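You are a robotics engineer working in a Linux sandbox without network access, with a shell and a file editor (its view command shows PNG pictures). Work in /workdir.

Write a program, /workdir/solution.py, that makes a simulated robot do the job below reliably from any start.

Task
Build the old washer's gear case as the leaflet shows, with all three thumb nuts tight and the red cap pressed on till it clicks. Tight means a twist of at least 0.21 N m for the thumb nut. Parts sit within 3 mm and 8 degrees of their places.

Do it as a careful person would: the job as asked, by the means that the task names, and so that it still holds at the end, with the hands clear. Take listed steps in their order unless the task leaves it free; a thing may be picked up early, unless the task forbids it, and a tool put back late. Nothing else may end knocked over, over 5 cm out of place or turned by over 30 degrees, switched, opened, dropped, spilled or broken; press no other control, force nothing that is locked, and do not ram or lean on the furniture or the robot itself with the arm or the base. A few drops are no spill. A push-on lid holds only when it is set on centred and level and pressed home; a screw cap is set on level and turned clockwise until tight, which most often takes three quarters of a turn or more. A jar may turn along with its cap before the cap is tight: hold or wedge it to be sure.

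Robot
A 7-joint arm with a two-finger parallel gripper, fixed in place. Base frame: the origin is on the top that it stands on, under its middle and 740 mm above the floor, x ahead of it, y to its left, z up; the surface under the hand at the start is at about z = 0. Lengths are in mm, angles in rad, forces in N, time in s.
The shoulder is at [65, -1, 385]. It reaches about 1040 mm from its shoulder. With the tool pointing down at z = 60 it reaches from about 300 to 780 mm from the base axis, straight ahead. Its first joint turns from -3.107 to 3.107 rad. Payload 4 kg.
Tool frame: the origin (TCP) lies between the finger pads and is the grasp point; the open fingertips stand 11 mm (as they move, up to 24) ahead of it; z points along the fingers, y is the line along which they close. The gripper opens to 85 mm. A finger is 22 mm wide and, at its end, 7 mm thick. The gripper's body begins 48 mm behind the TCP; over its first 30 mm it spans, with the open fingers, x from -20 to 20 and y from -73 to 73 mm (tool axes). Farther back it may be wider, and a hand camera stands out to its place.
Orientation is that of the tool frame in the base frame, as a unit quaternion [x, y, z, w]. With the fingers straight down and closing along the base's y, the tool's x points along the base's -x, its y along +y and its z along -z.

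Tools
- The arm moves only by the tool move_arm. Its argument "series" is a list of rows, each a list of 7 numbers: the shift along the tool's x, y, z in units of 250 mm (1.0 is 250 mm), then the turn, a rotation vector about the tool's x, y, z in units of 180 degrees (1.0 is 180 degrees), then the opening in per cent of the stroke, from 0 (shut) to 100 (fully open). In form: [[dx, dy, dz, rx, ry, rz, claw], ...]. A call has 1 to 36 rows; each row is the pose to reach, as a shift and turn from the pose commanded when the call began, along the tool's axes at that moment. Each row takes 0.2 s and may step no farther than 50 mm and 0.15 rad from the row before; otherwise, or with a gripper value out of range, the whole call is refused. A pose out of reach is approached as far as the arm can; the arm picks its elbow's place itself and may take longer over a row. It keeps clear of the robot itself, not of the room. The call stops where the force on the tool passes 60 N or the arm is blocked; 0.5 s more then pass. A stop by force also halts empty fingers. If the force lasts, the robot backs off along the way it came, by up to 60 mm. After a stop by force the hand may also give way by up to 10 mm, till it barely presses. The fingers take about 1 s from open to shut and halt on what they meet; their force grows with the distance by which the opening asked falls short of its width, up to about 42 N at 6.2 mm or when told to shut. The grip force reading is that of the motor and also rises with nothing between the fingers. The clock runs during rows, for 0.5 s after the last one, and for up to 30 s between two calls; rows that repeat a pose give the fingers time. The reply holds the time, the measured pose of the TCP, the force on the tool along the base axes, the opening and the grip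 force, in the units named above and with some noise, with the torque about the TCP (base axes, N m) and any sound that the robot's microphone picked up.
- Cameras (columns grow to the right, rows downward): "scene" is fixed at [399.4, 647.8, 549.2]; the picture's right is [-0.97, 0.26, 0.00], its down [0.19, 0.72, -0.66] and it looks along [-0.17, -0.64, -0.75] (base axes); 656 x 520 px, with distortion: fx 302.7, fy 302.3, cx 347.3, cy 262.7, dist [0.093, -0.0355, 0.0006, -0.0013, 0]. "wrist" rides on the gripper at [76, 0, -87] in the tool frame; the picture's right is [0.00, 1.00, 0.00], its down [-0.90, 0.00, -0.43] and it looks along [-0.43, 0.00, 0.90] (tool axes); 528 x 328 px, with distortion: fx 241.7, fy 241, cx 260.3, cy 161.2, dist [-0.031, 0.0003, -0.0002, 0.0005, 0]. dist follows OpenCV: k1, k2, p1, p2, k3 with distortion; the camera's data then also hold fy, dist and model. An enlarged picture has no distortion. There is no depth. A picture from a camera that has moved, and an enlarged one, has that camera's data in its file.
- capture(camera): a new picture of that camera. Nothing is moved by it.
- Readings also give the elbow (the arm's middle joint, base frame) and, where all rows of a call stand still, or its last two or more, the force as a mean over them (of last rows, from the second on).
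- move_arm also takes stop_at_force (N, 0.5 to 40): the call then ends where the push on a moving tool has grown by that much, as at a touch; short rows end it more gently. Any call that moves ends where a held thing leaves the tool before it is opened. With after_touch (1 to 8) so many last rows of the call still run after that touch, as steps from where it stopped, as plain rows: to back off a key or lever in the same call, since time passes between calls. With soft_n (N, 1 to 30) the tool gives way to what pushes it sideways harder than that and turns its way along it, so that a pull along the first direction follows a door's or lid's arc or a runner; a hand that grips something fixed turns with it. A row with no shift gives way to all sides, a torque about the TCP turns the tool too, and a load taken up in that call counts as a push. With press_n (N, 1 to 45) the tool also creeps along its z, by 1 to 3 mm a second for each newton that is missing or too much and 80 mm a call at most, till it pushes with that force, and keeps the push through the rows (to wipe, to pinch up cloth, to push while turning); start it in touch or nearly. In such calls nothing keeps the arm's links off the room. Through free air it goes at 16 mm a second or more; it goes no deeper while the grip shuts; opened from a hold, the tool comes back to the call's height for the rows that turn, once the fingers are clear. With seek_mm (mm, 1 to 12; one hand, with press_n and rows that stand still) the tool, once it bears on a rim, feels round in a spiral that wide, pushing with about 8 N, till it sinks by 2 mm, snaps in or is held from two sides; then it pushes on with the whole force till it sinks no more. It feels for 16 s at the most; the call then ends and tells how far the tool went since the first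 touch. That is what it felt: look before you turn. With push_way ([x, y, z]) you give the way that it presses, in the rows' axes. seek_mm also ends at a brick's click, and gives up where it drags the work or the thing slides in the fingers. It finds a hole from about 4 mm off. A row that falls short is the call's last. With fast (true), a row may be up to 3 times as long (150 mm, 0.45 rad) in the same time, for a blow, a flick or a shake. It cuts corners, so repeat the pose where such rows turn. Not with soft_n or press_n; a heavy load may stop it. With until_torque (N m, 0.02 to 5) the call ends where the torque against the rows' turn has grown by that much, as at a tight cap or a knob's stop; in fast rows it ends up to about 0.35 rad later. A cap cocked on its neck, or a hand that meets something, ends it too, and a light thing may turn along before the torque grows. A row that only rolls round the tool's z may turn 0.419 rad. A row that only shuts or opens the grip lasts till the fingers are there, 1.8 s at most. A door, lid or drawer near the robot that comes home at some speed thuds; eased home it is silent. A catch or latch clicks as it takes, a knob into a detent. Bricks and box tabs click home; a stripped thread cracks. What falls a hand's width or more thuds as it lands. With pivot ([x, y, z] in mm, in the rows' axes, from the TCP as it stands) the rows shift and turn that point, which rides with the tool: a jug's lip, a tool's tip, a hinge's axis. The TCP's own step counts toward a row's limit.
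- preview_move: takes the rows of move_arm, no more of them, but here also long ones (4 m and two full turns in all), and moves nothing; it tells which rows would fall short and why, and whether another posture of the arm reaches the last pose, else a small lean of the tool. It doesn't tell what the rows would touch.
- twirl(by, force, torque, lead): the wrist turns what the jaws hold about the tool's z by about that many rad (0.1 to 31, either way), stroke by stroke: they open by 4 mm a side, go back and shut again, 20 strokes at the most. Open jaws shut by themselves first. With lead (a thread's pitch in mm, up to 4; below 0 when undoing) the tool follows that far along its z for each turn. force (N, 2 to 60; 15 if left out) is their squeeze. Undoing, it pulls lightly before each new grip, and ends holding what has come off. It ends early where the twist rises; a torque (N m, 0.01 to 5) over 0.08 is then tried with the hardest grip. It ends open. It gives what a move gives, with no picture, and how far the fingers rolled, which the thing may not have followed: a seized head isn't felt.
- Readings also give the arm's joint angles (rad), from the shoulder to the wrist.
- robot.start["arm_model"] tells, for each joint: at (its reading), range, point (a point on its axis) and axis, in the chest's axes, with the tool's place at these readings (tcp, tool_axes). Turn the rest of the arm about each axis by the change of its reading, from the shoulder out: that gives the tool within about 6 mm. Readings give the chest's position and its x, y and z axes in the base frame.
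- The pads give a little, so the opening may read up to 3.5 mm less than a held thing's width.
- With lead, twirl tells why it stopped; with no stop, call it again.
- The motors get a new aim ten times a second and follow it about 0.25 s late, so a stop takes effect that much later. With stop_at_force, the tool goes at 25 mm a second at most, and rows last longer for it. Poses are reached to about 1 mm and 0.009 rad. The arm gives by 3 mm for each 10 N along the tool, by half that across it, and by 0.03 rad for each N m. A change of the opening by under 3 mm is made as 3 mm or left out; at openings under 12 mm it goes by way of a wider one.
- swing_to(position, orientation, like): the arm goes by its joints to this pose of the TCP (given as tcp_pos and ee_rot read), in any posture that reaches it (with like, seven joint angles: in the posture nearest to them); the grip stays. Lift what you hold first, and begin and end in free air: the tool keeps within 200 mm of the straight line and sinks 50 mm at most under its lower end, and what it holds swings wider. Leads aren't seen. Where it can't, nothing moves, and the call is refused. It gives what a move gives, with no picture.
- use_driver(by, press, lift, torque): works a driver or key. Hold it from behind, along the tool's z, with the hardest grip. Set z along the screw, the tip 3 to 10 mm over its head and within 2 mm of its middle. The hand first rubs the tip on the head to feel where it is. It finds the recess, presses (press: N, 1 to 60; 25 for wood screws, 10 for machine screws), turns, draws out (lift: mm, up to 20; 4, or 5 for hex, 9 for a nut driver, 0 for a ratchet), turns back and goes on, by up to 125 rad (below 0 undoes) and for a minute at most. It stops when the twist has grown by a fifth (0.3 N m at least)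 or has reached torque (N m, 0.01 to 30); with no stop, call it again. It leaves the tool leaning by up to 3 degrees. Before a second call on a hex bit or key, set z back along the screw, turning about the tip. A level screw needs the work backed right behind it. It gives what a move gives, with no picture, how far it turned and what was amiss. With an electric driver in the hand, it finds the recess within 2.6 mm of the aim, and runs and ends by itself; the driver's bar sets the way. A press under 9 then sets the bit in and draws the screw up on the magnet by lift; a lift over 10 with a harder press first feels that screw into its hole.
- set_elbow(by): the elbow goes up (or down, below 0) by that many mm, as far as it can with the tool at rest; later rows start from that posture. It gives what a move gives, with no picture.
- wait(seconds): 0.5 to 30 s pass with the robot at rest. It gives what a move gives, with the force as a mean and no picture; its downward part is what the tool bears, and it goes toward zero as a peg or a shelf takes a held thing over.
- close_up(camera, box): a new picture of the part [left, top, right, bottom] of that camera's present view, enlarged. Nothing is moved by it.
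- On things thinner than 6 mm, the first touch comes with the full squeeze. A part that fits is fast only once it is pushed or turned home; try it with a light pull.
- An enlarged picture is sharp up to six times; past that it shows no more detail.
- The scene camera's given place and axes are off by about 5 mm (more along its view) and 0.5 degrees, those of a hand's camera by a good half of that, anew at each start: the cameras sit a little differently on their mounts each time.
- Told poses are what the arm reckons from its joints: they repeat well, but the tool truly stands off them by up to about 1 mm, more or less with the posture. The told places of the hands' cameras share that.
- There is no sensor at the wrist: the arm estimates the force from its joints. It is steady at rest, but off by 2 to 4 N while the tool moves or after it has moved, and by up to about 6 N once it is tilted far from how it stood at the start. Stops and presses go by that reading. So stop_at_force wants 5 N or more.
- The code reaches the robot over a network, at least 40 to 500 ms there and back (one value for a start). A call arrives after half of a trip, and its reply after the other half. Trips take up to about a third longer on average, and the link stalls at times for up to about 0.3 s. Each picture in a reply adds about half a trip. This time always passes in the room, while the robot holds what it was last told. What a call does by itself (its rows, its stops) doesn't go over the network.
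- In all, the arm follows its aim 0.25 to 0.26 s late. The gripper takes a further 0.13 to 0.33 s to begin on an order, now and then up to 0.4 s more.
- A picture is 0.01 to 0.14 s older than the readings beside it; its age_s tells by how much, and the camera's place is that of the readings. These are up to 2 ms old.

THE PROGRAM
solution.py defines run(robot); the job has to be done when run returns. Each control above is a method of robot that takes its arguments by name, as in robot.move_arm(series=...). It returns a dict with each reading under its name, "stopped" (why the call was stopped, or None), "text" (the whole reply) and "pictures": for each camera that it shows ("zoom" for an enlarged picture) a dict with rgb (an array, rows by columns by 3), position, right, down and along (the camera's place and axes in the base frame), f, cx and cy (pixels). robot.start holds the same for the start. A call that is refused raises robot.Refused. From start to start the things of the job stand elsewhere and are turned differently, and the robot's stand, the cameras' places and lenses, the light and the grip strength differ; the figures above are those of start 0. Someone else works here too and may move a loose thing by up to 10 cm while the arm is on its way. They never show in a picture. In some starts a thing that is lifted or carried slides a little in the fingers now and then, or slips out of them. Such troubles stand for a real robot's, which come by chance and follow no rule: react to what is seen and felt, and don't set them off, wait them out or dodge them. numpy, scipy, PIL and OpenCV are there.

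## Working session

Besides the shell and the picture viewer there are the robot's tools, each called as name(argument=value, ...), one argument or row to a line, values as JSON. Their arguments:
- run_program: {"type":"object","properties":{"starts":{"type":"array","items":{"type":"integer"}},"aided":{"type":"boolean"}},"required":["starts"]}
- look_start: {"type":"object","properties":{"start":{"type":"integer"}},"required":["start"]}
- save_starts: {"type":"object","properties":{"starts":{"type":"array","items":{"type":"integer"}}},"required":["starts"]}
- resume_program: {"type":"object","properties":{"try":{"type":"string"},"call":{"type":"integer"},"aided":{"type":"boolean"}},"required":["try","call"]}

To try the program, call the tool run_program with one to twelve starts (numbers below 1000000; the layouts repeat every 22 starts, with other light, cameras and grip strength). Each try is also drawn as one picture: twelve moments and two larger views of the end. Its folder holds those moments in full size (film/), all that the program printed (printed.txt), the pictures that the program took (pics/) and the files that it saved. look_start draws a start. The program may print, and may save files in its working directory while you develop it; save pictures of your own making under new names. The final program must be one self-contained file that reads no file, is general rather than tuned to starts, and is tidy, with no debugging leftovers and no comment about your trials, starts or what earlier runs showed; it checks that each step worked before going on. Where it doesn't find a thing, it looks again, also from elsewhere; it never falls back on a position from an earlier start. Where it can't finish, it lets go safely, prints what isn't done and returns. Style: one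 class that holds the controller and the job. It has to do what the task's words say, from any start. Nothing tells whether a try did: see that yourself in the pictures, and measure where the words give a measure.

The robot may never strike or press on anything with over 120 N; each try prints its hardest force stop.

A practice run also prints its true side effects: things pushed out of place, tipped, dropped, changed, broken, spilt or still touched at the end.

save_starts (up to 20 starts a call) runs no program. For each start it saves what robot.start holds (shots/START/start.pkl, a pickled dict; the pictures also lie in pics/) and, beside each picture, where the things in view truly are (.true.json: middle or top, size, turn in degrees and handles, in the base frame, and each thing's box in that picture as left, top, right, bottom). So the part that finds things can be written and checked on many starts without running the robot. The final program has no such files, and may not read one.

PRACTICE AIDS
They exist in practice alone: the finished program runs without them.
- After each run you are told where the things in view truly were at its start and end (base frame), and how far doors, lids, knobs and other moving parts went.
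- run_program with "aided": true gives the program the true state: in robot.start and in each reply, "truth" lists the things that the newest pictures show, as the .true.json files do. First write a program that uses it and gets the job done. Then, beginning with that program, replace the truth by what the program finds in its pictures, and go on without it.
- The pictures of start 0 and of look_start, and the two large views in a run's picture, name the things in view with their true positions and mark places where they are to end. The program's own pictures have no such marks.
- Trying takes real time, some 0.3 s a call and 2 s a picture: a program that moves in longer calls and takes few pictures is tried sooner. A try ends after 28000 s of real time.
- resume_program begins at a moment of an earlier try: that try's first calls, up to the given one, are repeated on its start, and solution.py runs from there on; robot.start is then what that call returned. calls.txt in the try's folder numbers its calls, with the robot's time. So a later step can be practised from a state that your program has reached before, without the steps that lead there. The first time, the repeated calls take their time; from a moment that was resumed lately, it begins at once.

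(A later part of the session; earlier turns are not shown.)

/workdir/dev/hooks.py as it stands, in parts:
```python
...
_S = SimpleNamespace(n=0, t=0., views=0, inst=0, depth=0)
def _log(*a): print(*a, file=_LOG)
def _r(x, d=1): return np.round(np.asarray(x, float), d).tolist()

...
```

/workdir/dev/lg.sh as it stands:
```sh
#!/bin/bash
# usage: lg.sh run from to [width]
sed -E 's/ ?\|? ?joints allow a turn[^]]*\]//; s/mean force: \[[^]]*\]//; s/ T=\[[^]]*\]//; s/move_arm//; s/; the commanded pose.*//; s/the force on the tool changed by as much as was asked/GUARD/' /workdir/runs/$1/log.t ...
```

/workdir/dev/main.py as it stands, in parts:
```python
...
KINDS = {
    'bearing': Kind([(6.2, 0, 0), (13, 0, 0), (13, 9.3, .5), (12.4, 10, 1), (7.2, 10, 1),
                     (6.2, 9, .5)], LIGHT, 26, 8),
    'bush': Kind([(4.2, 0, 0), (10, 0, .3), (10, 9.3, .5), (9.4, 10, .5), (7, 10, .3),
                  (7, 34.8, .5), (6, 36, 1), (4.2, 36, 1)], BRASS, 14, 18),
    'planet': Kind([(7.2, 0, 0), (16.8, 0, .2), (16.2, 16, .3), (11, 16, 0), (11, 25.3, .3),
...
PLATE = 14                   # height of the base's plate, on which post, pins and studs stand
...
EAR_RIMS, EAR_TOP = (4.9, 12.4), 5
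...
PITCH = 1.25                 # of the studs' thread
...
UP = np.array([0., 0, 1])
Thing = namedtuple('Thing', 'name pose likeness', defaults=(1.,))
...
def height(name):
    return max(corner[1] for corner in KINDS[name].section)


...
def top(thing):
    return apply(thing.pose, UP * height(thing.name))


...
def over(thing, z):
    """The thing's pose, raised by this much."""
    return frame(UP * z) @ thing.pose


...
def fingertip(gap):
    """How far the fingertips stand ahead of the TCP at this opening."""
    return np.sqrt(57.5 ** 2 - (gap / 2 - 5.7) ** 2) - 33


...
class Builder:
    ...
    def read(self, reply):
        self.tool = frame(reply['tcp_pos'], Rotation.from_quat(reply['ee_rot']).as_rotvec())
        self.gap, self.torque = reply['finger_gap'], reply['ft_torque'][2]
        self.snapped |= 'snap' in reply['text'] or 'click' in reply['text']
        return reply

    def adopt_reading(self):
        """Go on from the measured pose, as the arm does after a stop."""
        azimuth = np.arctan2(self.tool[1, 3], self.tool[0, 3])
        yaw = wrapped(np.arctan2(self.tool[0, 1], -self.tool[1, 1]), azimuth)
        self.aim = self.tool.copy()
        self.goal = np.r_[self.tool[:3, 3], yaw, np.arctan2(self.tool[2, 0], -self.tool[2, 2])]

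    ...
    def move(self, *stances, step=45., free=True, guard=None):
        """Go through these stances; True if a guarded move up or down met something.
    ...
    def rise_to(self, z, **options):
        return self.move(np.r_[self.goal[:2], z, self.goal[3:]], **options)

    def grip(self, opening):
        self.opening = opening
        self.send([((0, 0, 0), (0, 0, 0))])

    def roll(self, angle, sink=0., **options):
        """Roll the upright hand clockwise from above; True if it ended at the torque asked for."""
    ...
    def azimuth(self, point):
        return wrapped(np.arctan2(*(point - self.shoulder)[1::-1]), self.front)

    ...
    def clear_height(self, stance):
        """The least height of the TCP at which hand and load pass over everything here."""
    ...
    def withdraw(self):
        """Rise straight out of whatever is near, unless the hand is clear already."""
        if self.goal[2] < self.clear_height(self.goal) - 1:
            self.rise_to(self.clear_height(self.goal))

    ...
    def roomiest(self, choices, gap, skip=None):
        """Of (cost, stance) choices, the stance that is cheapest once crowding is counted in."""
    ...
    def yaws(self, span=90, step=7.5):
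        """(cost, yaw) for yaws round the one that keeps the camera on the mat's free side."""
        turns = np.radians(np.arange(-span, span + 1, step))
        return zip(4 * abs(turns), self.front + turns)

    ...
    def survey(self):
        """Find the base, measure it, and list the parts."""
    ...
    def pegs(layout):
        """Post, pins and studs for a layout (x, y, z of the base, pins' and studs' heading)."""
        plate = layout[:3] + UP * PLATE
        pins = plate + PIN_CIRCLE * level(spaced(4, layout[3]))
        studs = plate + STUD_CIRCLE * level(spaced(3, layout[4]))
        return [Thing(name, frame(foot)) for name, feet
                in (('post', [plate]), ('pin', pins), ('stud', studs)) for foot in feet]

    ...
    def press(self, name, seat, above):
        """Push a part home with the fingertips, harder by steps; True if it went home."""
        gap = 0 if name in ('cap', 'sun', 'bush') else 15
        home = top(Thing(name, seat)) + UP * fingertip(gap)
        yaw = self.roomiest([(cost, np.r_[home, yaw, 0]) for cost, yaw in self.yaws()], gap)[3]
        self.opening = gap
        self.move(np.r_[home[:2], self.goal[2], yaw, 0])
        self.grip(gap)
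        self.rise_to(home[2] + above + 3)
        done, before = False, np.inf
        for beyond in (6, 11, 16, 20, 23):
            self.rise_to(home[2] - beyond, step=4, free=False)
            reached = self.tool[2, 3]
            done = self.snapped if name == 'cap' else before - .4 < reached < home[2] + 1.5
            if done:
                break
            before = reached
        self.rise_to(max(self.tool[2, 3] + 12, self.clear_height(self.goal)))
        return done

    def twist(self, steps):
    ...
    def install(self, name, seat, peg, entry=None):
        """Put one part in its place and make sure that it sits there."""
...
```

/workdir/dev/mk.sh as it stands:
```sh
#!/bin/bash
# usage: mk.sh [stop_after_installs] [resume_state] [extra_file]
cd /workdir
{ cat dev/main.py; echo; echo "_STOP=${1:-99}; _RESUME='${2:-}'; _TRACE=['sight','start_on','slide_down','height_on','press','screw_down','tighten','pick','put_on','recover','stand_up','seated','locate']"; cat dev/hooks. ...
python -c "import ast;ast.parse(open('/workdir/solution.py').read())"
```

```bash
cd /workdir && python - <<'E'
s=open('dev/main.py').read()
# press: open before rising
s=s.replace("""        yaw = self.roomiest([(cost, np.r_[home, yaw, 0]) for cost, yaw in self.yaws()], gap)[3]
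        self.opening = gap
""","""        choices = [(cost, np.r_[home, yaw, 0]) for cost, yaw in self.yaws()]
        yaw = self.roomiest(choices, gap + 6)[3]
        self.opening = gap
""")
s=s.replace("""        self.rise_to(max(self.tool[2, 3] + 12, self.clear_height(self.goal)))
        return done
""","""        self.opening = gap + 6 * (gap > 0)
        self.rise_to(self.tool[2, 3] + 1, step=8, free=False)
        self.rise_to(max(self.tool[2, 3] + 12, self.clear_height(self.goal)))
        return done
""")
open('dev/main.py','w').write(s)
E
cat > dev/x_nut.py <<'E'

def _truth(self, xy):
    r = self.robot.capture(camera='wrist')
    t = r['truth']; t = t['things'] if isinstance(t, dict) else t
    ns = [x for x in t if x['name'] == 'thumb nut' and np.hypot(x['centre'][0] - xy[0], x['centre'][1] - xy[1]) < 10]
    return ns[0] if ns else {'yaw': np.nan, 'centre': 0, 'tilt': 0, 'foot_top_z': 0}
def _screw(self, seat, above):
    kind, swing = KINDS['nut'], 2.5
    home = top(Thing('nut', seat)) + UP * (fingertip(kind.width) - kind.depth)
    first = self.azimuth(home) + swing
    mode = 'ABC'[(_S.inst + _S.shift) % 3]
    _log('XX mode', mode, 'above', above, 'home', home)
    self.opening = kind.width + 9
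    self.roll(self.goal[3] - first)
    t = _truth(self, home); _log('XX', t); still = 0
    if mode == 'B':
        self.move(np.r_[home + UP * above, first - 2.5, 0])
        for k in range(12):
            t0 = _time.time()
            r = self.read(self.robot.twirl(by=6, lead=PITCH, torque=.3))
            u = _truth(self, home)
            _log(f"XX twirl turned {(t['yaw'] - u['yaw']) % 360:.0f} z {u['centre']} tilt {u['tilt']} real {_time.time() - t0:.0f} p {r['tcp_pos']}", r['stopped'], [l for l in r['text'].split('\n') if l.startswith(('fingers', 'strokes', 'heard'))])
            still = still + 1 if r['stopped'] else 0; t = u
            if still == 3: break
        self.adopt_reading(); self.opening = self.gap; self.goal[4] = 0
        self.withdraw(); return True
    for k in range(17):
        t0 = _time.time()
        self.roll(self.goal[3] - first)
        self.move(np.r_[home + UP * above, first, 0])
        self.grip(0 if mode == 'A' or still else kind.width - 1.8)
        T = []; F = []
        for _ in range(4):
            self.roll(1.15, sink=(PITCH + .5) / 4); T.append(self.torque); F.append(_r(self.tool[:2, 3] - home[:2]))
        self.grip(kind.width + 9)
        u = _truth(self, home); turned_ = (t['yaw'] - u['yaw'] + 40) % 360 - 40; t = u
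        above = max(0, above - PITCH * turned_ / 360)
        _log(f"XX stroke turned {turned_:.0f} z {u['centre']} tilt {u['tilt']} above {above:.1f} T {_r(T, 2)} off {F} real {_time.time() - t0:.0f}")
        still = still + 1 if turned_ < 100 else 0
        if still == 4: break
    self.withdraw(); return True
Builder.screw_down = _screw
def _build(self):
    _S.shift = int(_os.getcwd()[-1]) if _os.getcwd()[-1].isdigit() else int(abs(self.robot.start['pictures']['scene']['position'][0]) * 10) % 3
    self.survey()
    base, post, *pegs = self.built
    ring = self.install('ring', over(base, PLATE), None, 48)
    cover = self.install('cover', over(ring, height('ring')), None, 90)
    for stud in pegs[4:]:
        self.install('nut', over(stud, height('ring') + EAR_TOP), stud)
Builder.build = _build
E
dev/mk.sh 99 "" dev/x_nut.py && echo ok
```

```text
ok
```

run_program(
  starts=[0,2,3,4],
  aided=true,
)

```text
start 0: the program ran to its end; ended at 816 s after 307 calls; force stops 1, the hardest at 124 N; side effects: none; picture: runs/016_start0/film.png
truly, at the start (base frame, mm): thrust bearing middle [478.0, 472.0, 20.0], turned -180.0 degrees; thrust bearing middle [528.0, 472.0, 20.0], turned -180.0 degrees; flanged bush middle [485.0, 415.0, 26.0], turned -180.0 degrees; planet gear middle [215.0, 465.0, 21.0], turned -180.0 degrees; flanged bush middle [540.0, 415.0, 26.0], turned -180.0 degrees; planet gear middle [153.0, 465.0, 21.0], turned -180.0 degrees; flanged bush middle [595.0, 415.0, 26.0], turned -180.0 degrees; planet gear middle [91.0, 465.0, 21.0], turned -180.0 degrees; flanged bush middle [650.0, 415.0, 26.0], turned -180.0 degrees; planet gear middle [29.0, 465.0, 21.0], turned -180.0 degrees; sun gear shaft middle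 [485.0, 340.0, 51.0], turned -180.0 degrees; ring gear middle [615.0, 298.0, 27.0], turned -180.0 degrees; gear case cover middle [160.0, 303.0, 19.0], turned 180.0 degrees; shaft seal middle [25.0, 270.0, 20.0], turned -180.0 degrees; belt pulley middle [28.0, 345.0, 16.0], turned -180.0 degrees; thumb nut middle [585.0, 472.0, 16.0], turned -180.0 degrees
truly, at the end (base frame, mm): thrust bearing middle [478.0, 472.0, 20.0], turned 180.0 degrees; thrust bearing middle [528.0, 472.0, 20.0], turned 180.0 degrees; flanged bush middle [485.0, 415.0, 26.0], turned 180.0 degrees; planet gear middle [215.0, 465.0, 21.0], turned 180.0 degrees; flanged bush middle [540.0, 415.0, 26.0], turned 180.0 degrees; planet gear middle [153.0, 465.0, 21.0], turned 180.0 degrees; flanged bush middle [595.0, 415.0, 26.0], turned 180.0 degrees; planet gear middle [91.0, 465.0, 21.0], turned 180.0 degrees; flanged bush middle [650.0, 415.0, 26.0], turned 180.0 degrees; planet gear middle [29.0, 465.0, 21.0], turned 180.0 degrees; sun gear shaft middle [485.0, 340.0, 51.0], turned 180.0 degrees; ring gear middle [349.0, 346.0, 41.0], turned -142.0 degrees; gear case cover middle [351.0, 334.0, 79.0], turned 179.0 degrees; shaft seal middle [25.0, 270.0, 20.0], turned 180.0 degrees; belt pulley middle [28.0, 345.0, 16.0], turned 180.0 degrees; thumb nut middle [412.0, 380.0, 72.0], turned -45.0 degrees
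nut: it is no longer where it was
nut: it is no longer where it was
nut: it is no longer where it was
nut: it is no longer where it was
nut: it is no longer where it was
nut: it is no longer where it was
nut: it is no longer where it was
nut: it is no longer where it was
nut: it is no longer where it was
nut: it is no longer where it was
nut: it is no longer where it was
nut: stopped in row 9: the force on the tool passed its limit at 124 N (the readings are from after the stop); the commanded pose is now the measured one
Not finished: the nut could not be fitted. Still to be fitted: 2 bearing, 4 bush, 4 planet, 1 sun, 2 nut, 1 seal, 1 pulley, 1 cap.

start 2: the program ran to its end; ended at 858 s after 470 calls; force stops 0; side effects: none; picture: runs/016_start2/film.png
truly, at the start (base frame, mm): thrust bearing middle [478.0, 472.0, 20.0], turned -180.0 degrees; thrust bearing middle [528.0, 472.0, 20.0], turned -180.0 degrees; flanged bush middle [485.0, 415.0, 26.0], turned -180.0 degrees; planet gear middle [215.0, 465.0, 21.0], turned -180.0 degrees; flanged bush middle [540.0, 415.0, 26.0], turned -180.0 degrees; planet gear middle [153.0, 465.0, 21.0], turned -180.0 degrees; flanged bush middle [595.0, 415.0, 26.0], turned -180.0 degrees; planet gear middle [91.0, 465.0, 21.0], turned -180.0 degrees; flanged bush middle [650.0, 415.0, 26.0], turned -180.0 degrees; planet gear middle [29.0, 465.0, 21.0], turned -180.0 degrees; sun gear shaft middle [485.0, 340.0, 51.0], turned -180.0 degrees; ring gear middle [615.0, 298.0, 27.0], turned -180.0 degrees; gear case cover middle [160.0, 303.0, 19.0], turned 180.0 degrees; shaft seal middle [25.0, 270.0, 20.0], turned -180.0 degrees; belt pulley middle [28.0, 345.0, 16.0], turned -180.0 degrees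; thumb nut middle [585.0, 472.0, 16.0], turned -180.0 degrees
truly, at the end (base frame, mm): thrust bearing middle [478.0, 472.0, 20.0], turned 180.0 degrees; thrust bearing middle [528.0, 472.0, 20.0], turned 180.0 degrees; flanged bush middle [485.0, 415.0, 26.0], turned 180.0 degrees; planet gear middle [215.0, 465.0, 21.0], turned 180.0 degrees; flanged bush middle [540.0, 415.0, 26.0], turned 180.0 degrees; planet gear middle [153.0, 465.0, 21.0], turned 180.0 degrees; flanged bush middle [625.0, 356.0, 26.0], turned 178.0 degrees; planet gear middle [91.0, 465.0, 21.0], turned 180.0 degrees; flanged bush middle [650.0, 415.0, 26.0], turned 180.0 degrees; planet gear middle [29.0, 465.0, 21.0], turned 180.0 degrees; sun gear shaft middle [485.0, 340.0, 50.0], turned 180.0 degrees; ring gear middle [373.0, 380.0, 41.0], turned -168.0 degrees; gear case cover middle [370.0, 370.0, 74.0], turned 155.0 degrees; shaft seal middle [25.0, 270.0, 20.0], turned 180.0 degrees; belt pulley middle [28.0, 345.0, 16.0], turned 180.0 degrees; thumb nut middle [444.0, 387.0, 72.0], turned -40.0 degrees
nut: it is no longer where it was
nut: it is no longer where it was
nut: it is no longer where it was
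nut: it is no longer where it was
nut: it is no longer where it was
nut: it is no longer where it was
nut: it is no longer where it was
nut: it is no longer where it was
nut: it is no longer where it was
nut: it is no longer where it was
nut: it is no longer where it was
Not finished: the nut could not be fitted. Still to be fitted: 2 bearing, 4 bush, 4 planet, 1 sun, 2 nut, 1 seal, 1 pulley, 1 cap.

start 3: the program ran to its end; ended at 766 s after 360 calls; force stops 0; side effects: none; picture: runs/016_start3/film.png
truly, at the start (base frame, mm): thrust bearing middle [478.0, 472.0, 20.0], turned -180.0 degrees; thrust bearing middle [528.0, 472.0, 20.0], turned -180.0 degrees; flanged bush middle [485.0, 415.0, 26.0], turned -180.0 degrees; planet gear middle [215.0, 465.0, 21.0], turned -180.0 degrees; flanged bush middle [540.0, 415.0, 26.0], turned -180.0 degrees; planet gear middle [153.0, 465.0, 21.0], turned -180.0 degrees; flanged bush middle [595.0, 415.0, 26.0], turned -180.0 degrees; planet gear middle [91.0, 465.0, 21.0], turned -180.0 degrees; flanged bush middle [650.0, 415.0, 26.0], turned -180.0 degrees; planet gear middle [29.0, 465.0, 21.0], turned -180.0 degrees; sun gear shaft middle [485.0, 340.0, 51.0], turned -180.0 degrees; ring gear middle [615.0, 298.0, 27.0], turned -180.0 degrees; gear case cover middle [160.0, 303.0, 19.0], turned 180.0 degrees; shaft seal middle [25.0, 270.0, 20.0], turned -180.0 degrees; belt pulley middle [28.0, 345.0, 16.0], turned -180.0 degrees; thumb nut middle [585.0, 472.0, 16.0], turned -180.0 degrees
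truly, at the end (base frame, mm): thrust bearing middle [478.0, 472.0, 20.0], turned 180.0 degrees; thrust bearing middle [528.0, 472.0, 20.0], turned 180.0 degrees; flanged bush middle [485.0, 415.0, 26.0], turned 180.0 degrees; planet gear middle [215.0, 465.0, 21.0], turned 180.0 degrees; flanged bush middle [540.0, 415.0, 26.0], turned 180.0 degrees; planet gear middle [153.0, 465.0, 21.0], turned 180.0 degrees; flanged bush middle [595.0, 415.0, 26.0], turned 180.0 degrees; planet gear middle [91.0, 465.0, 21.0], turned 180.0 degrees; flanged bush middle [650.0, 415.0, 26.0], turned 180.0 degrees; planet gear middle [29.0, 465.0, 21.0], turned 180.0 degrees; sun gear shaft middle [485.0, 340.0, 51.0], turned 180.0 degrees; ring gear middle [350.0, 346.0, 41.0], turned -144.0 degrees; gear case cover middle [350.0, 335.0, 75.0], turned 179.0 degrees; shaft seal middle [25.0, 270.0, 20.0], turned 180.0 degrees; belt pulley middle [28.0, 345.0, 16.0], turned 180.0 degrees; thumb nut middle [412.0, 380.0, 72.0], turned -18.0 degrees
nut: it is no longer where it was
nut: it is no longer where it was
nut: it is no longer where it was
nut: it is no longer where it was
nut: the fingers did not close on it
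nut: the fingers did not close on it
nut: the fingers met something beside it
nut: the fingers met something beside it
nut: the fingers did not close on it
nut: the fingers met something beside it
nut: the fingers did not close on it
nut: it is no longer where it was
nut: it would not go on
Not finished: the nut could not be fitted. Still to be fitted: 2 bearing, 4 bush, 4 planet, 1 sun, 2 nut, 1 seal, 1 pulley, 1 cap.
While withdrawing: a pose was out of reach
While withdrawing: a pose was out of reach

start 4: the program ran to its end; ended at 613 s after 230 calls; force stops 1, the hardest at 60 N; side effects: none; picture: runs/016_start4/film.png
truly, at the start (base frame, mm): thrust bearing middle [478.0, 472.0, 20.0], turned -180.0 degrees; thrust bearing middle [528.0, 472.0, 20.0], turned -180.0 degrees; flanged bush middle [485.0, 415.0, 26.0], turned -180.0 degrees; planet gear middle [215.0, 465.0, 21.0], turned -180.0 degrees; flanged bush middle [540.0, 415.0, 26.0], turned -180.0 degrees; planet gear middle [153.0, 465.0, 21.0], turned -180.0 degrees; flanged bush middle [595.0, 415.0, 26.0], turned -180.0 degrees; planet gear middle [91.0, 465.0, 21.0], turned -180.0 degrees; flanged bush middle [650.0, 415.0, 26.0], turned -180.0 degrees; planet gear middle [29.0, 465.0, 21.0], turned -180.0 degrees; sun gear shaft middle [485.0, 340.0, 51.0], turned -180.0 degrees; ring gear middle [615.0, 298.0, 27.0], turned -180.0 degrees; gear case cover middle [160.0, 303.0, 19.0], turned 180.0 degrees; shaft seal middle [25.0, 270.0, 20.0], turned -180.0 degrees; belt pulley middle [28.0, 345.0, 16.0], turned -180.0 degrees; thumb nut middle [585.0, 472.0, 16.0], turned -180.0 degrees
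truly, at the end (base frame, mm): thrust bearing middle [478.0, 472.0, 20.0], turned 180.0 degrees; thrust bearing middle [528.0, 472.0, 20.0], turned 180.0 degrees; flanged bush middle [485.0, 415.0, 26.0], turned 180.0 degrees; planet gear middle [215.0, 465.0, 21.0], turned 180.0 degrees; flanged bush middle [540.0, 415.0, 26.0], turned 180.0 degrees; planet gear middle [153.0, 465.0, 21.0], turned 180.0 degrees; flanged bush middle [595.0, 415.0, 26.0], turned 180.0 degrees; planet gear middle [91.0, 465.0, 21.0], turned 180.0 degrees; flanged bush middle [650.0, 415.0, 26.0], turned 180.0 degrees; planet gear middle [29.0, 465.0, 21.0], turned 180.0 degrees; sun gear shaft middle [485.0, 340.0, 51.0], turned 180.0 degrees; ring gear middle [348.0, 345.0, 41.0], turned -141.0 degrees; gear case cover middle [349.0, 333.0, 72.0], turned -179.0 degrees; shaft seal middle [25.0, 270.0, 20.0], turned 180.0 degrees; belt pulley middle [28.0, 345.0, 16.0], turned 180.0 degrees; thumb nut middle [409.0, 381.0, 73.0], turned 56.0 degrees
nut: stopped in row 2: the held thing left the tool; the commanded pose is now the measured one
nut: stopped in row 1: the held thing left the tool; the commanded pose is now the measured one
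nut: stopped in row 3: the held thing left the tool; the commanded pose is now the measured one
nut: stopped in row 3: the held thing left the tool; the commanded pose is now the measured one
nut: stopped in row 1: the held thing left the tool; the commanded pose is now the measured one
nut: stopped in row 3: the held thing left the tool; the commanded pose is now the measured one
nut: stopped in row 3: the held thing left the tool; the commanded pose is now the measured one
nut: stopped in row 3: the held thing left the tool; the commanded pose is now the measured one
nut: stopped in row 3: the held thing left the tool; the commanded pose is now the measured one
nut: stopped in row 3: the held thing left the tool; the commanded pose is now the measured one
nut: stopped in row 1: the held thing left the tool; the commanded pose is now the measured one
nut: it is no longer where it was
nut: it is no longer where it was
nut: it is no longer where it was
nut: stopped in row 9: the force on the tool passed its limit at 60 N (the readings are from after the stop); the commanded pose is now the measured one
Not finished: the nut could not be fitted. Still to be fitted: 2 bearing, 4 bush, 4 planet, 1 sun, 2 nut, 1 seal, 1 pulley, 1 cap.
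```

```bash
cd /workdir && for s in 0 2 3 4; do echo "--- $s"; grep -E "^XX|== install|-> height_on" runs/016_start$s/log.txt | sed -E "s/'name': 'thumb nut', //; s/, 'size': \[[^]]*\]//; s/, 'box.*//; s/off .* real/real/; s/(height_on .{5}).*/\1/" | cut -c1-170 | awk '/== install 4/{c++} c<1 || n++<4' | head -32; done
```

```text
--- 0
== install 1 ring at call 19 t=39 real=48
  -> height_on -0.10
== install 2 cover at call 35 t=71 real=94
  -> height_on 0.082
== install 3 nut at call 51 t=96 real=137
  -> height_on 7.808
XX mode A above 7.808959933387115 home [411.8  380.29  93.48]
XX {'centre': [412.0, 381.0, 80.0], 'yaw': 142.0, 'tilt': 0, 'foot_top_z': [72.0, 88.0]}
XX stroke turned 262 z [412.0, 381.0, 80.0] tilt 0 above 6.9 T [0.13, -0.04, 0.03, 0.2] real 46
XX stroke turned 265 z [412.0, 381.0, 79.0] tilt 0 above 6.0 T [-0.08, 0.17, 0.13, 0.16] real 48
XX stroke turned 264 z [411.0, 381.0, 78.0] tilt 0 above 5.1 T [0.02, 0.04, 0.05, 0.02] real 43
XX stroke turned 263 z [411.0, 381.0, 77.0] tilt 0 above 4.1 T [0.24, -0.01, 0.1, 0.1] real 41
XX stroke turned 263 z [411.0, 381.0, 76.0] tilt 0 above 3.2 T [0.18, -0.02, 0.13, 0.28] real 41
XX stroke turned 263 z [411.0, 381.0, 75.0] tilt 0 above 2.3 T [0.02, -0.02, 0.1, 0.04] real 45
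XX stroke turned 265 z [411.0, 381.0, 74.0] tilt 0 above 1.4 T [0.07, 0.05, 0.01, -0.01] real 47
XX stroke turned 263 z [411.0, 381.0, 73.0] tilt 0 above 0.5 T [0.19, 0.12, 0.09, 0.08] real 47
XX stroke turned 213 z [412.0, 381.0, 72.0] tilt 0 above 0.0 T [0.03, 0.12, 0.43, 0.35] real 41
XX stroke turned 13 z [412.0, 381.0, 72.0] tilt 0 above 0.0 T [0.29, 0.33, 0.28, 0.19] real 46
XX stroke turned 14 z [412.0, 381.0, 72.0] tilt 0 above 0.0 T [0.25, 0.42, 0.45, 0.58] real 48
XX stroke turned 0 z [412.0, 380.0, 72.0] tilt 0 above 0.0 T [0.2, 0.22, 0.8, 0.73] real 50
XX stroke turned 0 z [412.0, 380.0, 72.0] tilt 0 above 0.0 T [0.32, 0.42, 0.77, 0.53] real 51
  -> height_on 0.641
== install 4 nut at call 190 t=330 real=784
  -> height_on 11.70
XX mode B above 11.701186383104726 home [289.01 381.13  93.48]
XX {'yaw': nan, 'centre': 0, 'tilt': 0, 'foot_top_z': 0}
--- 2
== install 1 ring at call 19 t=35 real=42
  -> height_on 0.347
== install 2 cover at call 35 t=65 real=86
  -> height_on 0.158
== install 3 nut at call 51 t=90 real=128
  -> height_on 8.467
XX mode C above 8.46721518616215 home [412.04 380.47  93.88]
XX {'centre': [412.0, 381.0, 80.0], 'yaw': 142.0, 'tilt': 0, 'foot_top_z': [72.0, 88.0]}
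XX stroke turned 262 z [412.0, 381.0, 80.0] tilt 0 above 7.6 T [-0.06, -0.04, -0.05, 0.02] real 41
XX stroke turned 264 z [412.0, 381.0, 79.0] tilt 0 above 6.6 T [-0.05, 0.06, -0.02, -0.12] real 45
XX stroke turned 264 z [412.0, 380.0, 78.0] tilt 0 above 5.7 T [-0.08, -0.13, -0.11, -0.1] real 41
XX stroke turned 263 z [412.0, 380.0, 77.0] tilt 0 above 4.8 T [-0.05, -0.01, -0.1, -0.1] real 40
XX stroke turned 262 z [412.0, 380.0, 76.0] tilt 0 above 3.9 T [0.03, 0.05, 0.0, -0.05] real 40
XX stroke turned 263 z [412.0, 380.0, 75.0] tilt 0 above 3.0 T [-0.08, -0.02, -0.14, 0.0] real 43
XX stroke turned 264 z [412.0, 380.0, 74.0] tilt 0 above 2.1 T [0.0, -0.01, 0.1, 0.07] real 43
XX stroke turned 264 z [412.0, 380.0, 73.0] tilt 0 above 1.2 T [-0.1, -0.12, 0.01, 0.0] real 46
XX stroke turned 164 z [412.0, 380.0, 73.0] tilt 0 above 0.6 T [0.02, 0.06, 0.36, 0.02] real 47
XX stroke turned 9 z [412.0, 380.0, 73.0] tilt 0 above 0.6 T [0.16, 0.17, 0.04, 0.01] real 38
XX stroke turned 24 z [412.0, 380.0, 72.0] tilt 0 above 0.5 T [0.09, 0.1, 0.07, 0.11] real 41
XX stroke turned 13 z [412.0, 380.0, 72.0] tilt 0 above 0.4 T [0.18, 0.28, 0.22, 0.15] real 40
XX stroke turned 10 z [412.0, 380.0, 72.0] tilt 0 above 0.4 T [0.07, 0.0, 0.21, 0.25] real 43
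  -> height_on 1.065
== install 4 nut at call 190 t=316 real=723
  -> height_on 10.00
XX mode A above 10.006065973184533 home [289.22 380.52  93.88]
XX {'yaw': nan, 'centre': 0, 'tilt': 0, 'foot_top_z': 0}
--- 3
== install 1 ring at call 19 t=34 real=45
  -> height_on 0.423
== install 2 cover at call 35 t=64 real=88
  -> height_on 0.017
== install 3 nut at call 51 t=89 real=131
  -> height_on 8.628
XX mode A above 8.628420654826158 home [411.61 379.8   93.48]
XX {'centre': [412.0, 380.0, 80.0], 'yaw': 141.0, 'tilt': 0, 'foot_top_z': [72.0, 88.0]}
XX stroke turned 261 z [412.0, 380.0, 80.0] tilt 0 above 7.7 T [-0.04, -0.13, -0.08, -0.04] real 43
XX stroke turned 265 z [412.0, 380.0, 79.0] tilt 0 above 6.8 T [-0.17, -0.11, -0.14, -0.18] real 44
XX stroke turned 264 z [412.0, 380.0, 78.0] tilt 0 above 5.9 T [0.02, -0.06, -0.15, -0.2] real 40
XX stroke turned 264 z [412.0, 380.0, 77.0] tilt 0 above 5.0 T [0.04, -0.09, 0.05, 0.05] real 39
XX stroke turned 263 z [412.0, 380.0, 76.0] tilt 0 above 4.1 T [0.03, 0.03, -0.12, 0.0] real 40
XX stroke turned 263 z [412.0, 380.0, 75.0] tilt 0 above 3.1 T [-0.02, -0.09, -0.02, -0.01] real 45
XX stroke turned 265 z [412.0, 380.0, 74.0] tilt 0 above 2.2 T [0.03, -0.06, -0.18, 0.13] real 47
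XX stroke turned 264 z [412.0, 380.0, 73.0] tilt 0 above 1.3 T [0.0, -0.03, 0.07, -0.06] real 44
XX stroke turned 208 z [412.0, 380.0, 72.0] tilt 0 above 0.6 T [-0.2, 0.02, 0.09, 0.26] real 39
XX stroke turned 9 z [412.0, 380.0, 72.0] tilt 0 above 0.6 T [0.05, -0.05, 0.21, 0.36] real 43
XX stroke turned 8 z [412.0, 380.0, 72.0] tilt 0 above 0.5 T [0.36, 0.27, 0.16, 0.16] real 41
XX stroke turned 9 z [412.0, 380.0, 72.0] tilt 0 above 0.5 T [0.25, 0.31, 0.5, 0.36] real 45
XX stroke turned 0 z [412.0, 380.0, 72.0] tilt 0 above 0.5 T [0.28, 0.38, 0.34, 0.5] real 44
  -> height_on 0.827
== install 4 nut at call 190 t=310 real=737
  -> height_on 12.48
XX mode B above 12.483083426781093 home [288.99 380.43  93.48]
XX {'yaw': nan, 'centre': 0, 'tilt': 0, 'foot_top_z': 0}
--- 4
== install 1 ring at call 19 t=34 real=44
  -> height_on 0.087
== install 2 cover at call 35 t=63 real=87
  -> height_on -0.13
== install 3 nut at call 51 t=91 real=134
  -> height_on 8.186
XX mode B above 8.186010711405217 home [411.69 380.5   93.58]
XX {'centre': [411.0, 381.0, 80.0], 'yaw': 142.0, 'tilt': 0, 'foot_top_z': [72.0, 88.0]}
XX twirl turned 343 z [411.0, 381.0, 79.0] tilt 0 real 70 p [411.8, 379.9, 100.8] None ['fingers rolled: 6.004', 'strokes: 3']
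XX twirl turned 343 z [411.0, 381.0, 78.0] tilt 0 real 80 p [412.3, 380.8, 100.0] None ['fingers rolled: 6.004', 'strokes: 3']
XX twirl turned 342 z [411.0, 381.0, 77.0] tilt 0 real 83 p [412.0, 379.7, 98.6] None ['fingers rolled: 6.004', 'strokes: 3']
XX twirl turned 342 z [412.0, 381.0, 76.0] tilt 0 real 86 p [411.7, 380.9, 97.3] None ['fingers rolled: 6.004', 'strokes: 3']
XX twirl turned 341 z [411.0, 381.0, 74.0] tilt 0 real 94 p [411.9, 380.0, 96.4] None ['fingers rolled: 6.004', 'strokes: 4']
XX twirl turned 343 z [411.0, 381.0, 73.0] tilt 0 real 100 p [411.4, 380.4, 95.1] None ['fingers rolled: 6.004', 'strokes: 4']
XX twirl turned 197 z [411.0, 381.0, 73.0] tilt 0 real 92 p [411.5, 380.1, 94.6] the twist at the wrist rose to the torque asked for ['fingers rolled: 3.211', 'strokes: 4
XX twirl turned 4 z [411.0, 381.0, 73.0] tilt 0 real 40 p [411.3, 380.3, 94.5] the twist at the wrist rose to the torque asked for ['fingers rolled: 0.035', 'strokes: 2']
XX twirl turned 5 z [411.0, 381.0, 73.0] tilt 0 real 39 p [411.2, 380.4, 94.4] the twist at the wrist rose to the torque asked for ['fingers rolled: 0.035', 'strokes: 2']
  -> height_on 1.011
== install 4 nut at call 92 t=372 real=870
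  -> height_on 8.105
XX mode C above 8.10546820930783 home [288.69 381.13  93.58]
XX {'yaw': nan, 'centre': 0, 'tilt': 0, 'foot_top_z': 0}
```

```bash
cd /workdir && f() { dev/lg.sh $1 $2 $3 330 | grep -v "^ *\[" | grep -v fit_tilted | sed -E 's/; (cap|cover|bush|planet|pulley|ring|seal|sun|bearing) [^;]*//g; s/ j7=[-0-9.]*//; s/ r=[0-9]+//; s/ head [-0-9.]*//' | cut -c1-170; }; echo "--- 0"; f 016_start0 288 307 | tail -22; echo "--- 2"; f 016_start2 206 222 | head -20; grep -c crack runs/016_start*/log.txt; echo "--- 4"; f 016_start4 108 122 | head -20
```

```text
--- 0
   fit locate nut [295.65, 370.07, 65.37] axis [-0.759, 0.281] score 0.42 tint [0.92, 0.79] d=[-6.4, -7.1, -26.4]
  -> locate None
  !! pick: Setback it is no longer where it was
#296 t=765 [6] travel<overview  p=[295.8, 399.5, 292.6] F=[0.1, -1.5, 1.0] gap=85.1 gf=0.0 
  -> take_stock bearing 479,472,8 0.71; nut 685,471,8 0.62
#298 t=779 [8] travel<locate  p=[429.3, 366.0, 127.7] F=[-0.4, -1.3, 2.5] gap=34.4 gf=0.0 
   fit locate nut [411.74, 368.68, 55.55] axis [0.447, 0.244] score 0.27 tint [0.67, 0.93] d=[-13.5, 5.1, 12.9]
  -> locate None
  !! pick: Setback it is no longer where it was
#300 t=782 [6] travel<overview  p=[428.5, 385.8, 293.3] F=[-0.3, -0.6, 0.2] gap=85.1 gf=0.0 
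  -> take_stock bearing 479,471,8 0.74; nut 685,471,8 0.62
#302 t=796 [8] travel<locate  p=[392.6, 221.1, 128.3] F=[0.7, -1.0, 3.1] gap=34.0 gf=0.2 
   fit locate nut [388.36, 236.83, -93.87] axis [-0.868, 0.472] score 0.09 tint [0.01, 0.11] d=[-11.2, 18.8, 25.0]
  -> locate None
  !! pick: Setback it is no longer where it was
#304 t=799 [6] travel<overview  p=[392.1, 242.0, 292.3] F=[-0.4, 0.0, 1.2] gap=85.1 gf=0.0 
  -> take_stock bearing 479,471,8 0.74; nut 685,471,8 0.62
#306 t=814 [9] travel<locate  p=[364.2, 116.0, 98.1] F=[-0.3, 0.1, 1.3] gap=34.0 gf=0.0 stops so far: 1, the hardest at 124 N | stopped in row 9: the force on the tool pa
  !! locate: Setback stopped in row 9: the force on the tool passed its limit at 124 N (the readings are from after the stop)
  !! pick: Setback stopped in row 9: the force on the tool passed its limit at 124 N (the readings are from after the stop)
#307 t=816 [3] finish<run  p=[364.5, 115.5, 227.4] F=[-0.5, -0.3, 1.0] gap=34.0 gf=0.0 stops so far: 1, the hardest at 124 N
== end at call 307 t=816 real=1659
--- 2
#206 t=344 [1] let_go<put_on  p=[288.9, 376.8, 126.8] F=[-0.1, 0.5, 0.7] gap=33.7 gf=0.0 
  -> put_on None
#207 t=345 [4] travel<height_on  p=[289.1, 380.1, 134.4] F=[0.1, -0.6, 2.1] gap=33.7 gf=0.1 
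   fit height_on nut [289.37, 380.88, 74.99] axis [0.05, 0.054] score 0.55 tint [0.83, 0.42] d=[0.2, 0.4, 10.0]
  -> height_on 10.006065973184533
XX mode A above 10.006065973184533 home [289.22 380.52  93.88]
#209 t=348 [5] roll<_screw  p=[289.1, 381.0, 134.0] F=[-1.8, -0.2, 0.0] gap=36.3 gf=0.1 
#210 t=348 capture _truth<_screw {}
XX {'yaw': nan, 'centre': 0, 'tilt': 0, 'foot_top_z': 0}
#211 t=349 [1] roll<_screw  p=[289.1, 380.9, 134.0] F=[-1.7, -0.2, 0.2] gap=36.3 gf=0.0 
#212 t=350 [1] _screw<install  p=[289.3, 381.1, 103.7] F=[-0.3, 0.4, 1.8] gap=36.3 gf=0.0 
#213 t=352 [1] grip<_screw  p=[289.4, 381.2, 103.8] F=[-0.2, 0.4, 1.8] gap=27.1 gf=31.0 
#214 t=354 [3] roll<_screw  p=[289.8, 380.7, 104.6] F=[1.2, 1.3, 5.1] gap=27.1 gf=30.7 
#215 t=355 [3] roll<_screw  p=[289.6, 380.2, 105.1] F=[1.2, -1.0, 5.3] gap=27.1 gf=31.6 
#216 t=357 [3] roll<_screw  p=[289.2, 380.1, 105.0] F=[0.1, -1.8, 8.3] gap=27.1 gf=30.8 
#217 t=358 [3] roll<_screw  p=[289.1, 380.9, 104.6] F=[-0.4, -1.9, 5.6] gap=27.1 gf=31.1 
#218 t=360 [1] grip<_screw  p=[289.1, 381.4, 104.7] F=[0.3, 1.5, -1.4] gap=37.3 gf=0.1 
#219 t=360 capture _truth<_screw {}
XX stroke turned nan z 0 tilt 0 above 0.0 T [0.07, 0.05, 0.02, -0.08] off [[0.6, 0.2], [0.4, -0.3], [-0.0, -0.4], [-0.1, 0.4]] real 45
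#220 t=365 [12] roll<_screw  p=[289.0, 381.4, 102.2] F=[-0.7, 1.3, 1.0] gap=37.3 gf=0.1 
runs/016_start0/log.txt:0
runs/016_start2/log.txt:0
runs/016_start3/log.txt:0
runs/016_start4/log.txt:0
--- 4
#108 t=400 [4] travel<height_on  p=[288.8, 381.0, 133.4] F=[-1.3, -1.7, 0.5] gap=33.5 gf=0.0 
   fit height_on nut [288.96, 381.64, 72.79] axis [-0.01, -0.007] score 0.59 tint [0.96, 0.54] d=[0.3, 0.5, 8.1]
  -> height_on 8.10546820930783
XX mode C above 8.10546820930783 home [288.69 381.13  93.58]
#110 t=402 [5] roll<_screw  p=[288.9, 380.9, 133.1] F=[0.0, -3.0, 1.9] gap=37.6 gf=0.0 
#111 t=402 capture _truth<_screw {}
XX {'yaw': nan, 'centre': 0, 'tilt': 0, 'foot_top_z': 0}
#112 t=404 [1] roll<_screw  p=[289.3, 381.0, 133.4] F=[-0.1, -2.7, 1.0] gap=37.6 gf=0.0 
#113 t=405 [1] _screw<install  p=[288.0, 381.2, 100.8] F=[-3.0, 0.9, 1.5] gap=37.6 gf=0.0 
#114 t=406 [1] grip<_screw  p=[288.2, 380.8, 101.1] F=[-1.8, -0.7, 1.6] gap=27.2 gf=1.4 
#115 t=408 [3] roll<_screw  p=[288.0, 381.7, 99.9] F=[-2.4, 1.3, 2.1] gap=27.2 gf=38.7 
#116 t=409 [3] roll<_screw  p=[288.8, 382.3, 101.4] F=[-0.3, -0.3, 2.9] gap=27.6 gf=6.1 stopped in row 2: the held thing left the tool
#117 t=410 [1] withdraw<regroup  p=[288.8, 382.6, 118.2] F=[-0.1, -1.9, 3.6] gap=22.4 gf=0.1 stopped in row 1: the held thing left the tool
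#118 t=411 [3] travel<height_on  p=[289.1, 381.8, 133.5] F=[-1.9, -1.9, 0.4] gap=26.0 gf=0.0 
   fit height_on nut [287.13, 379.66, 72.96] axis [0.007, -0.005] score 0.61 tint [0.96, 0.5] d=[-1.6, -1.5, 8.3]
  -> height_on 8.281260219370594
XX mode C above 8.281260219370594 home [288.69 381.13  93.58]
#120 t=414 [5] roll<_screw  p=[288.9, 381.7, 134.1] F=[-1.2, -0.8, 2.1] gap=36.8 gf=0.0 
#121 t=414 capture _truth<_screw {}
XX {'yaw': nan, 'centre': 0, 'tilt': 0, 'foot_top_z': 0}
```

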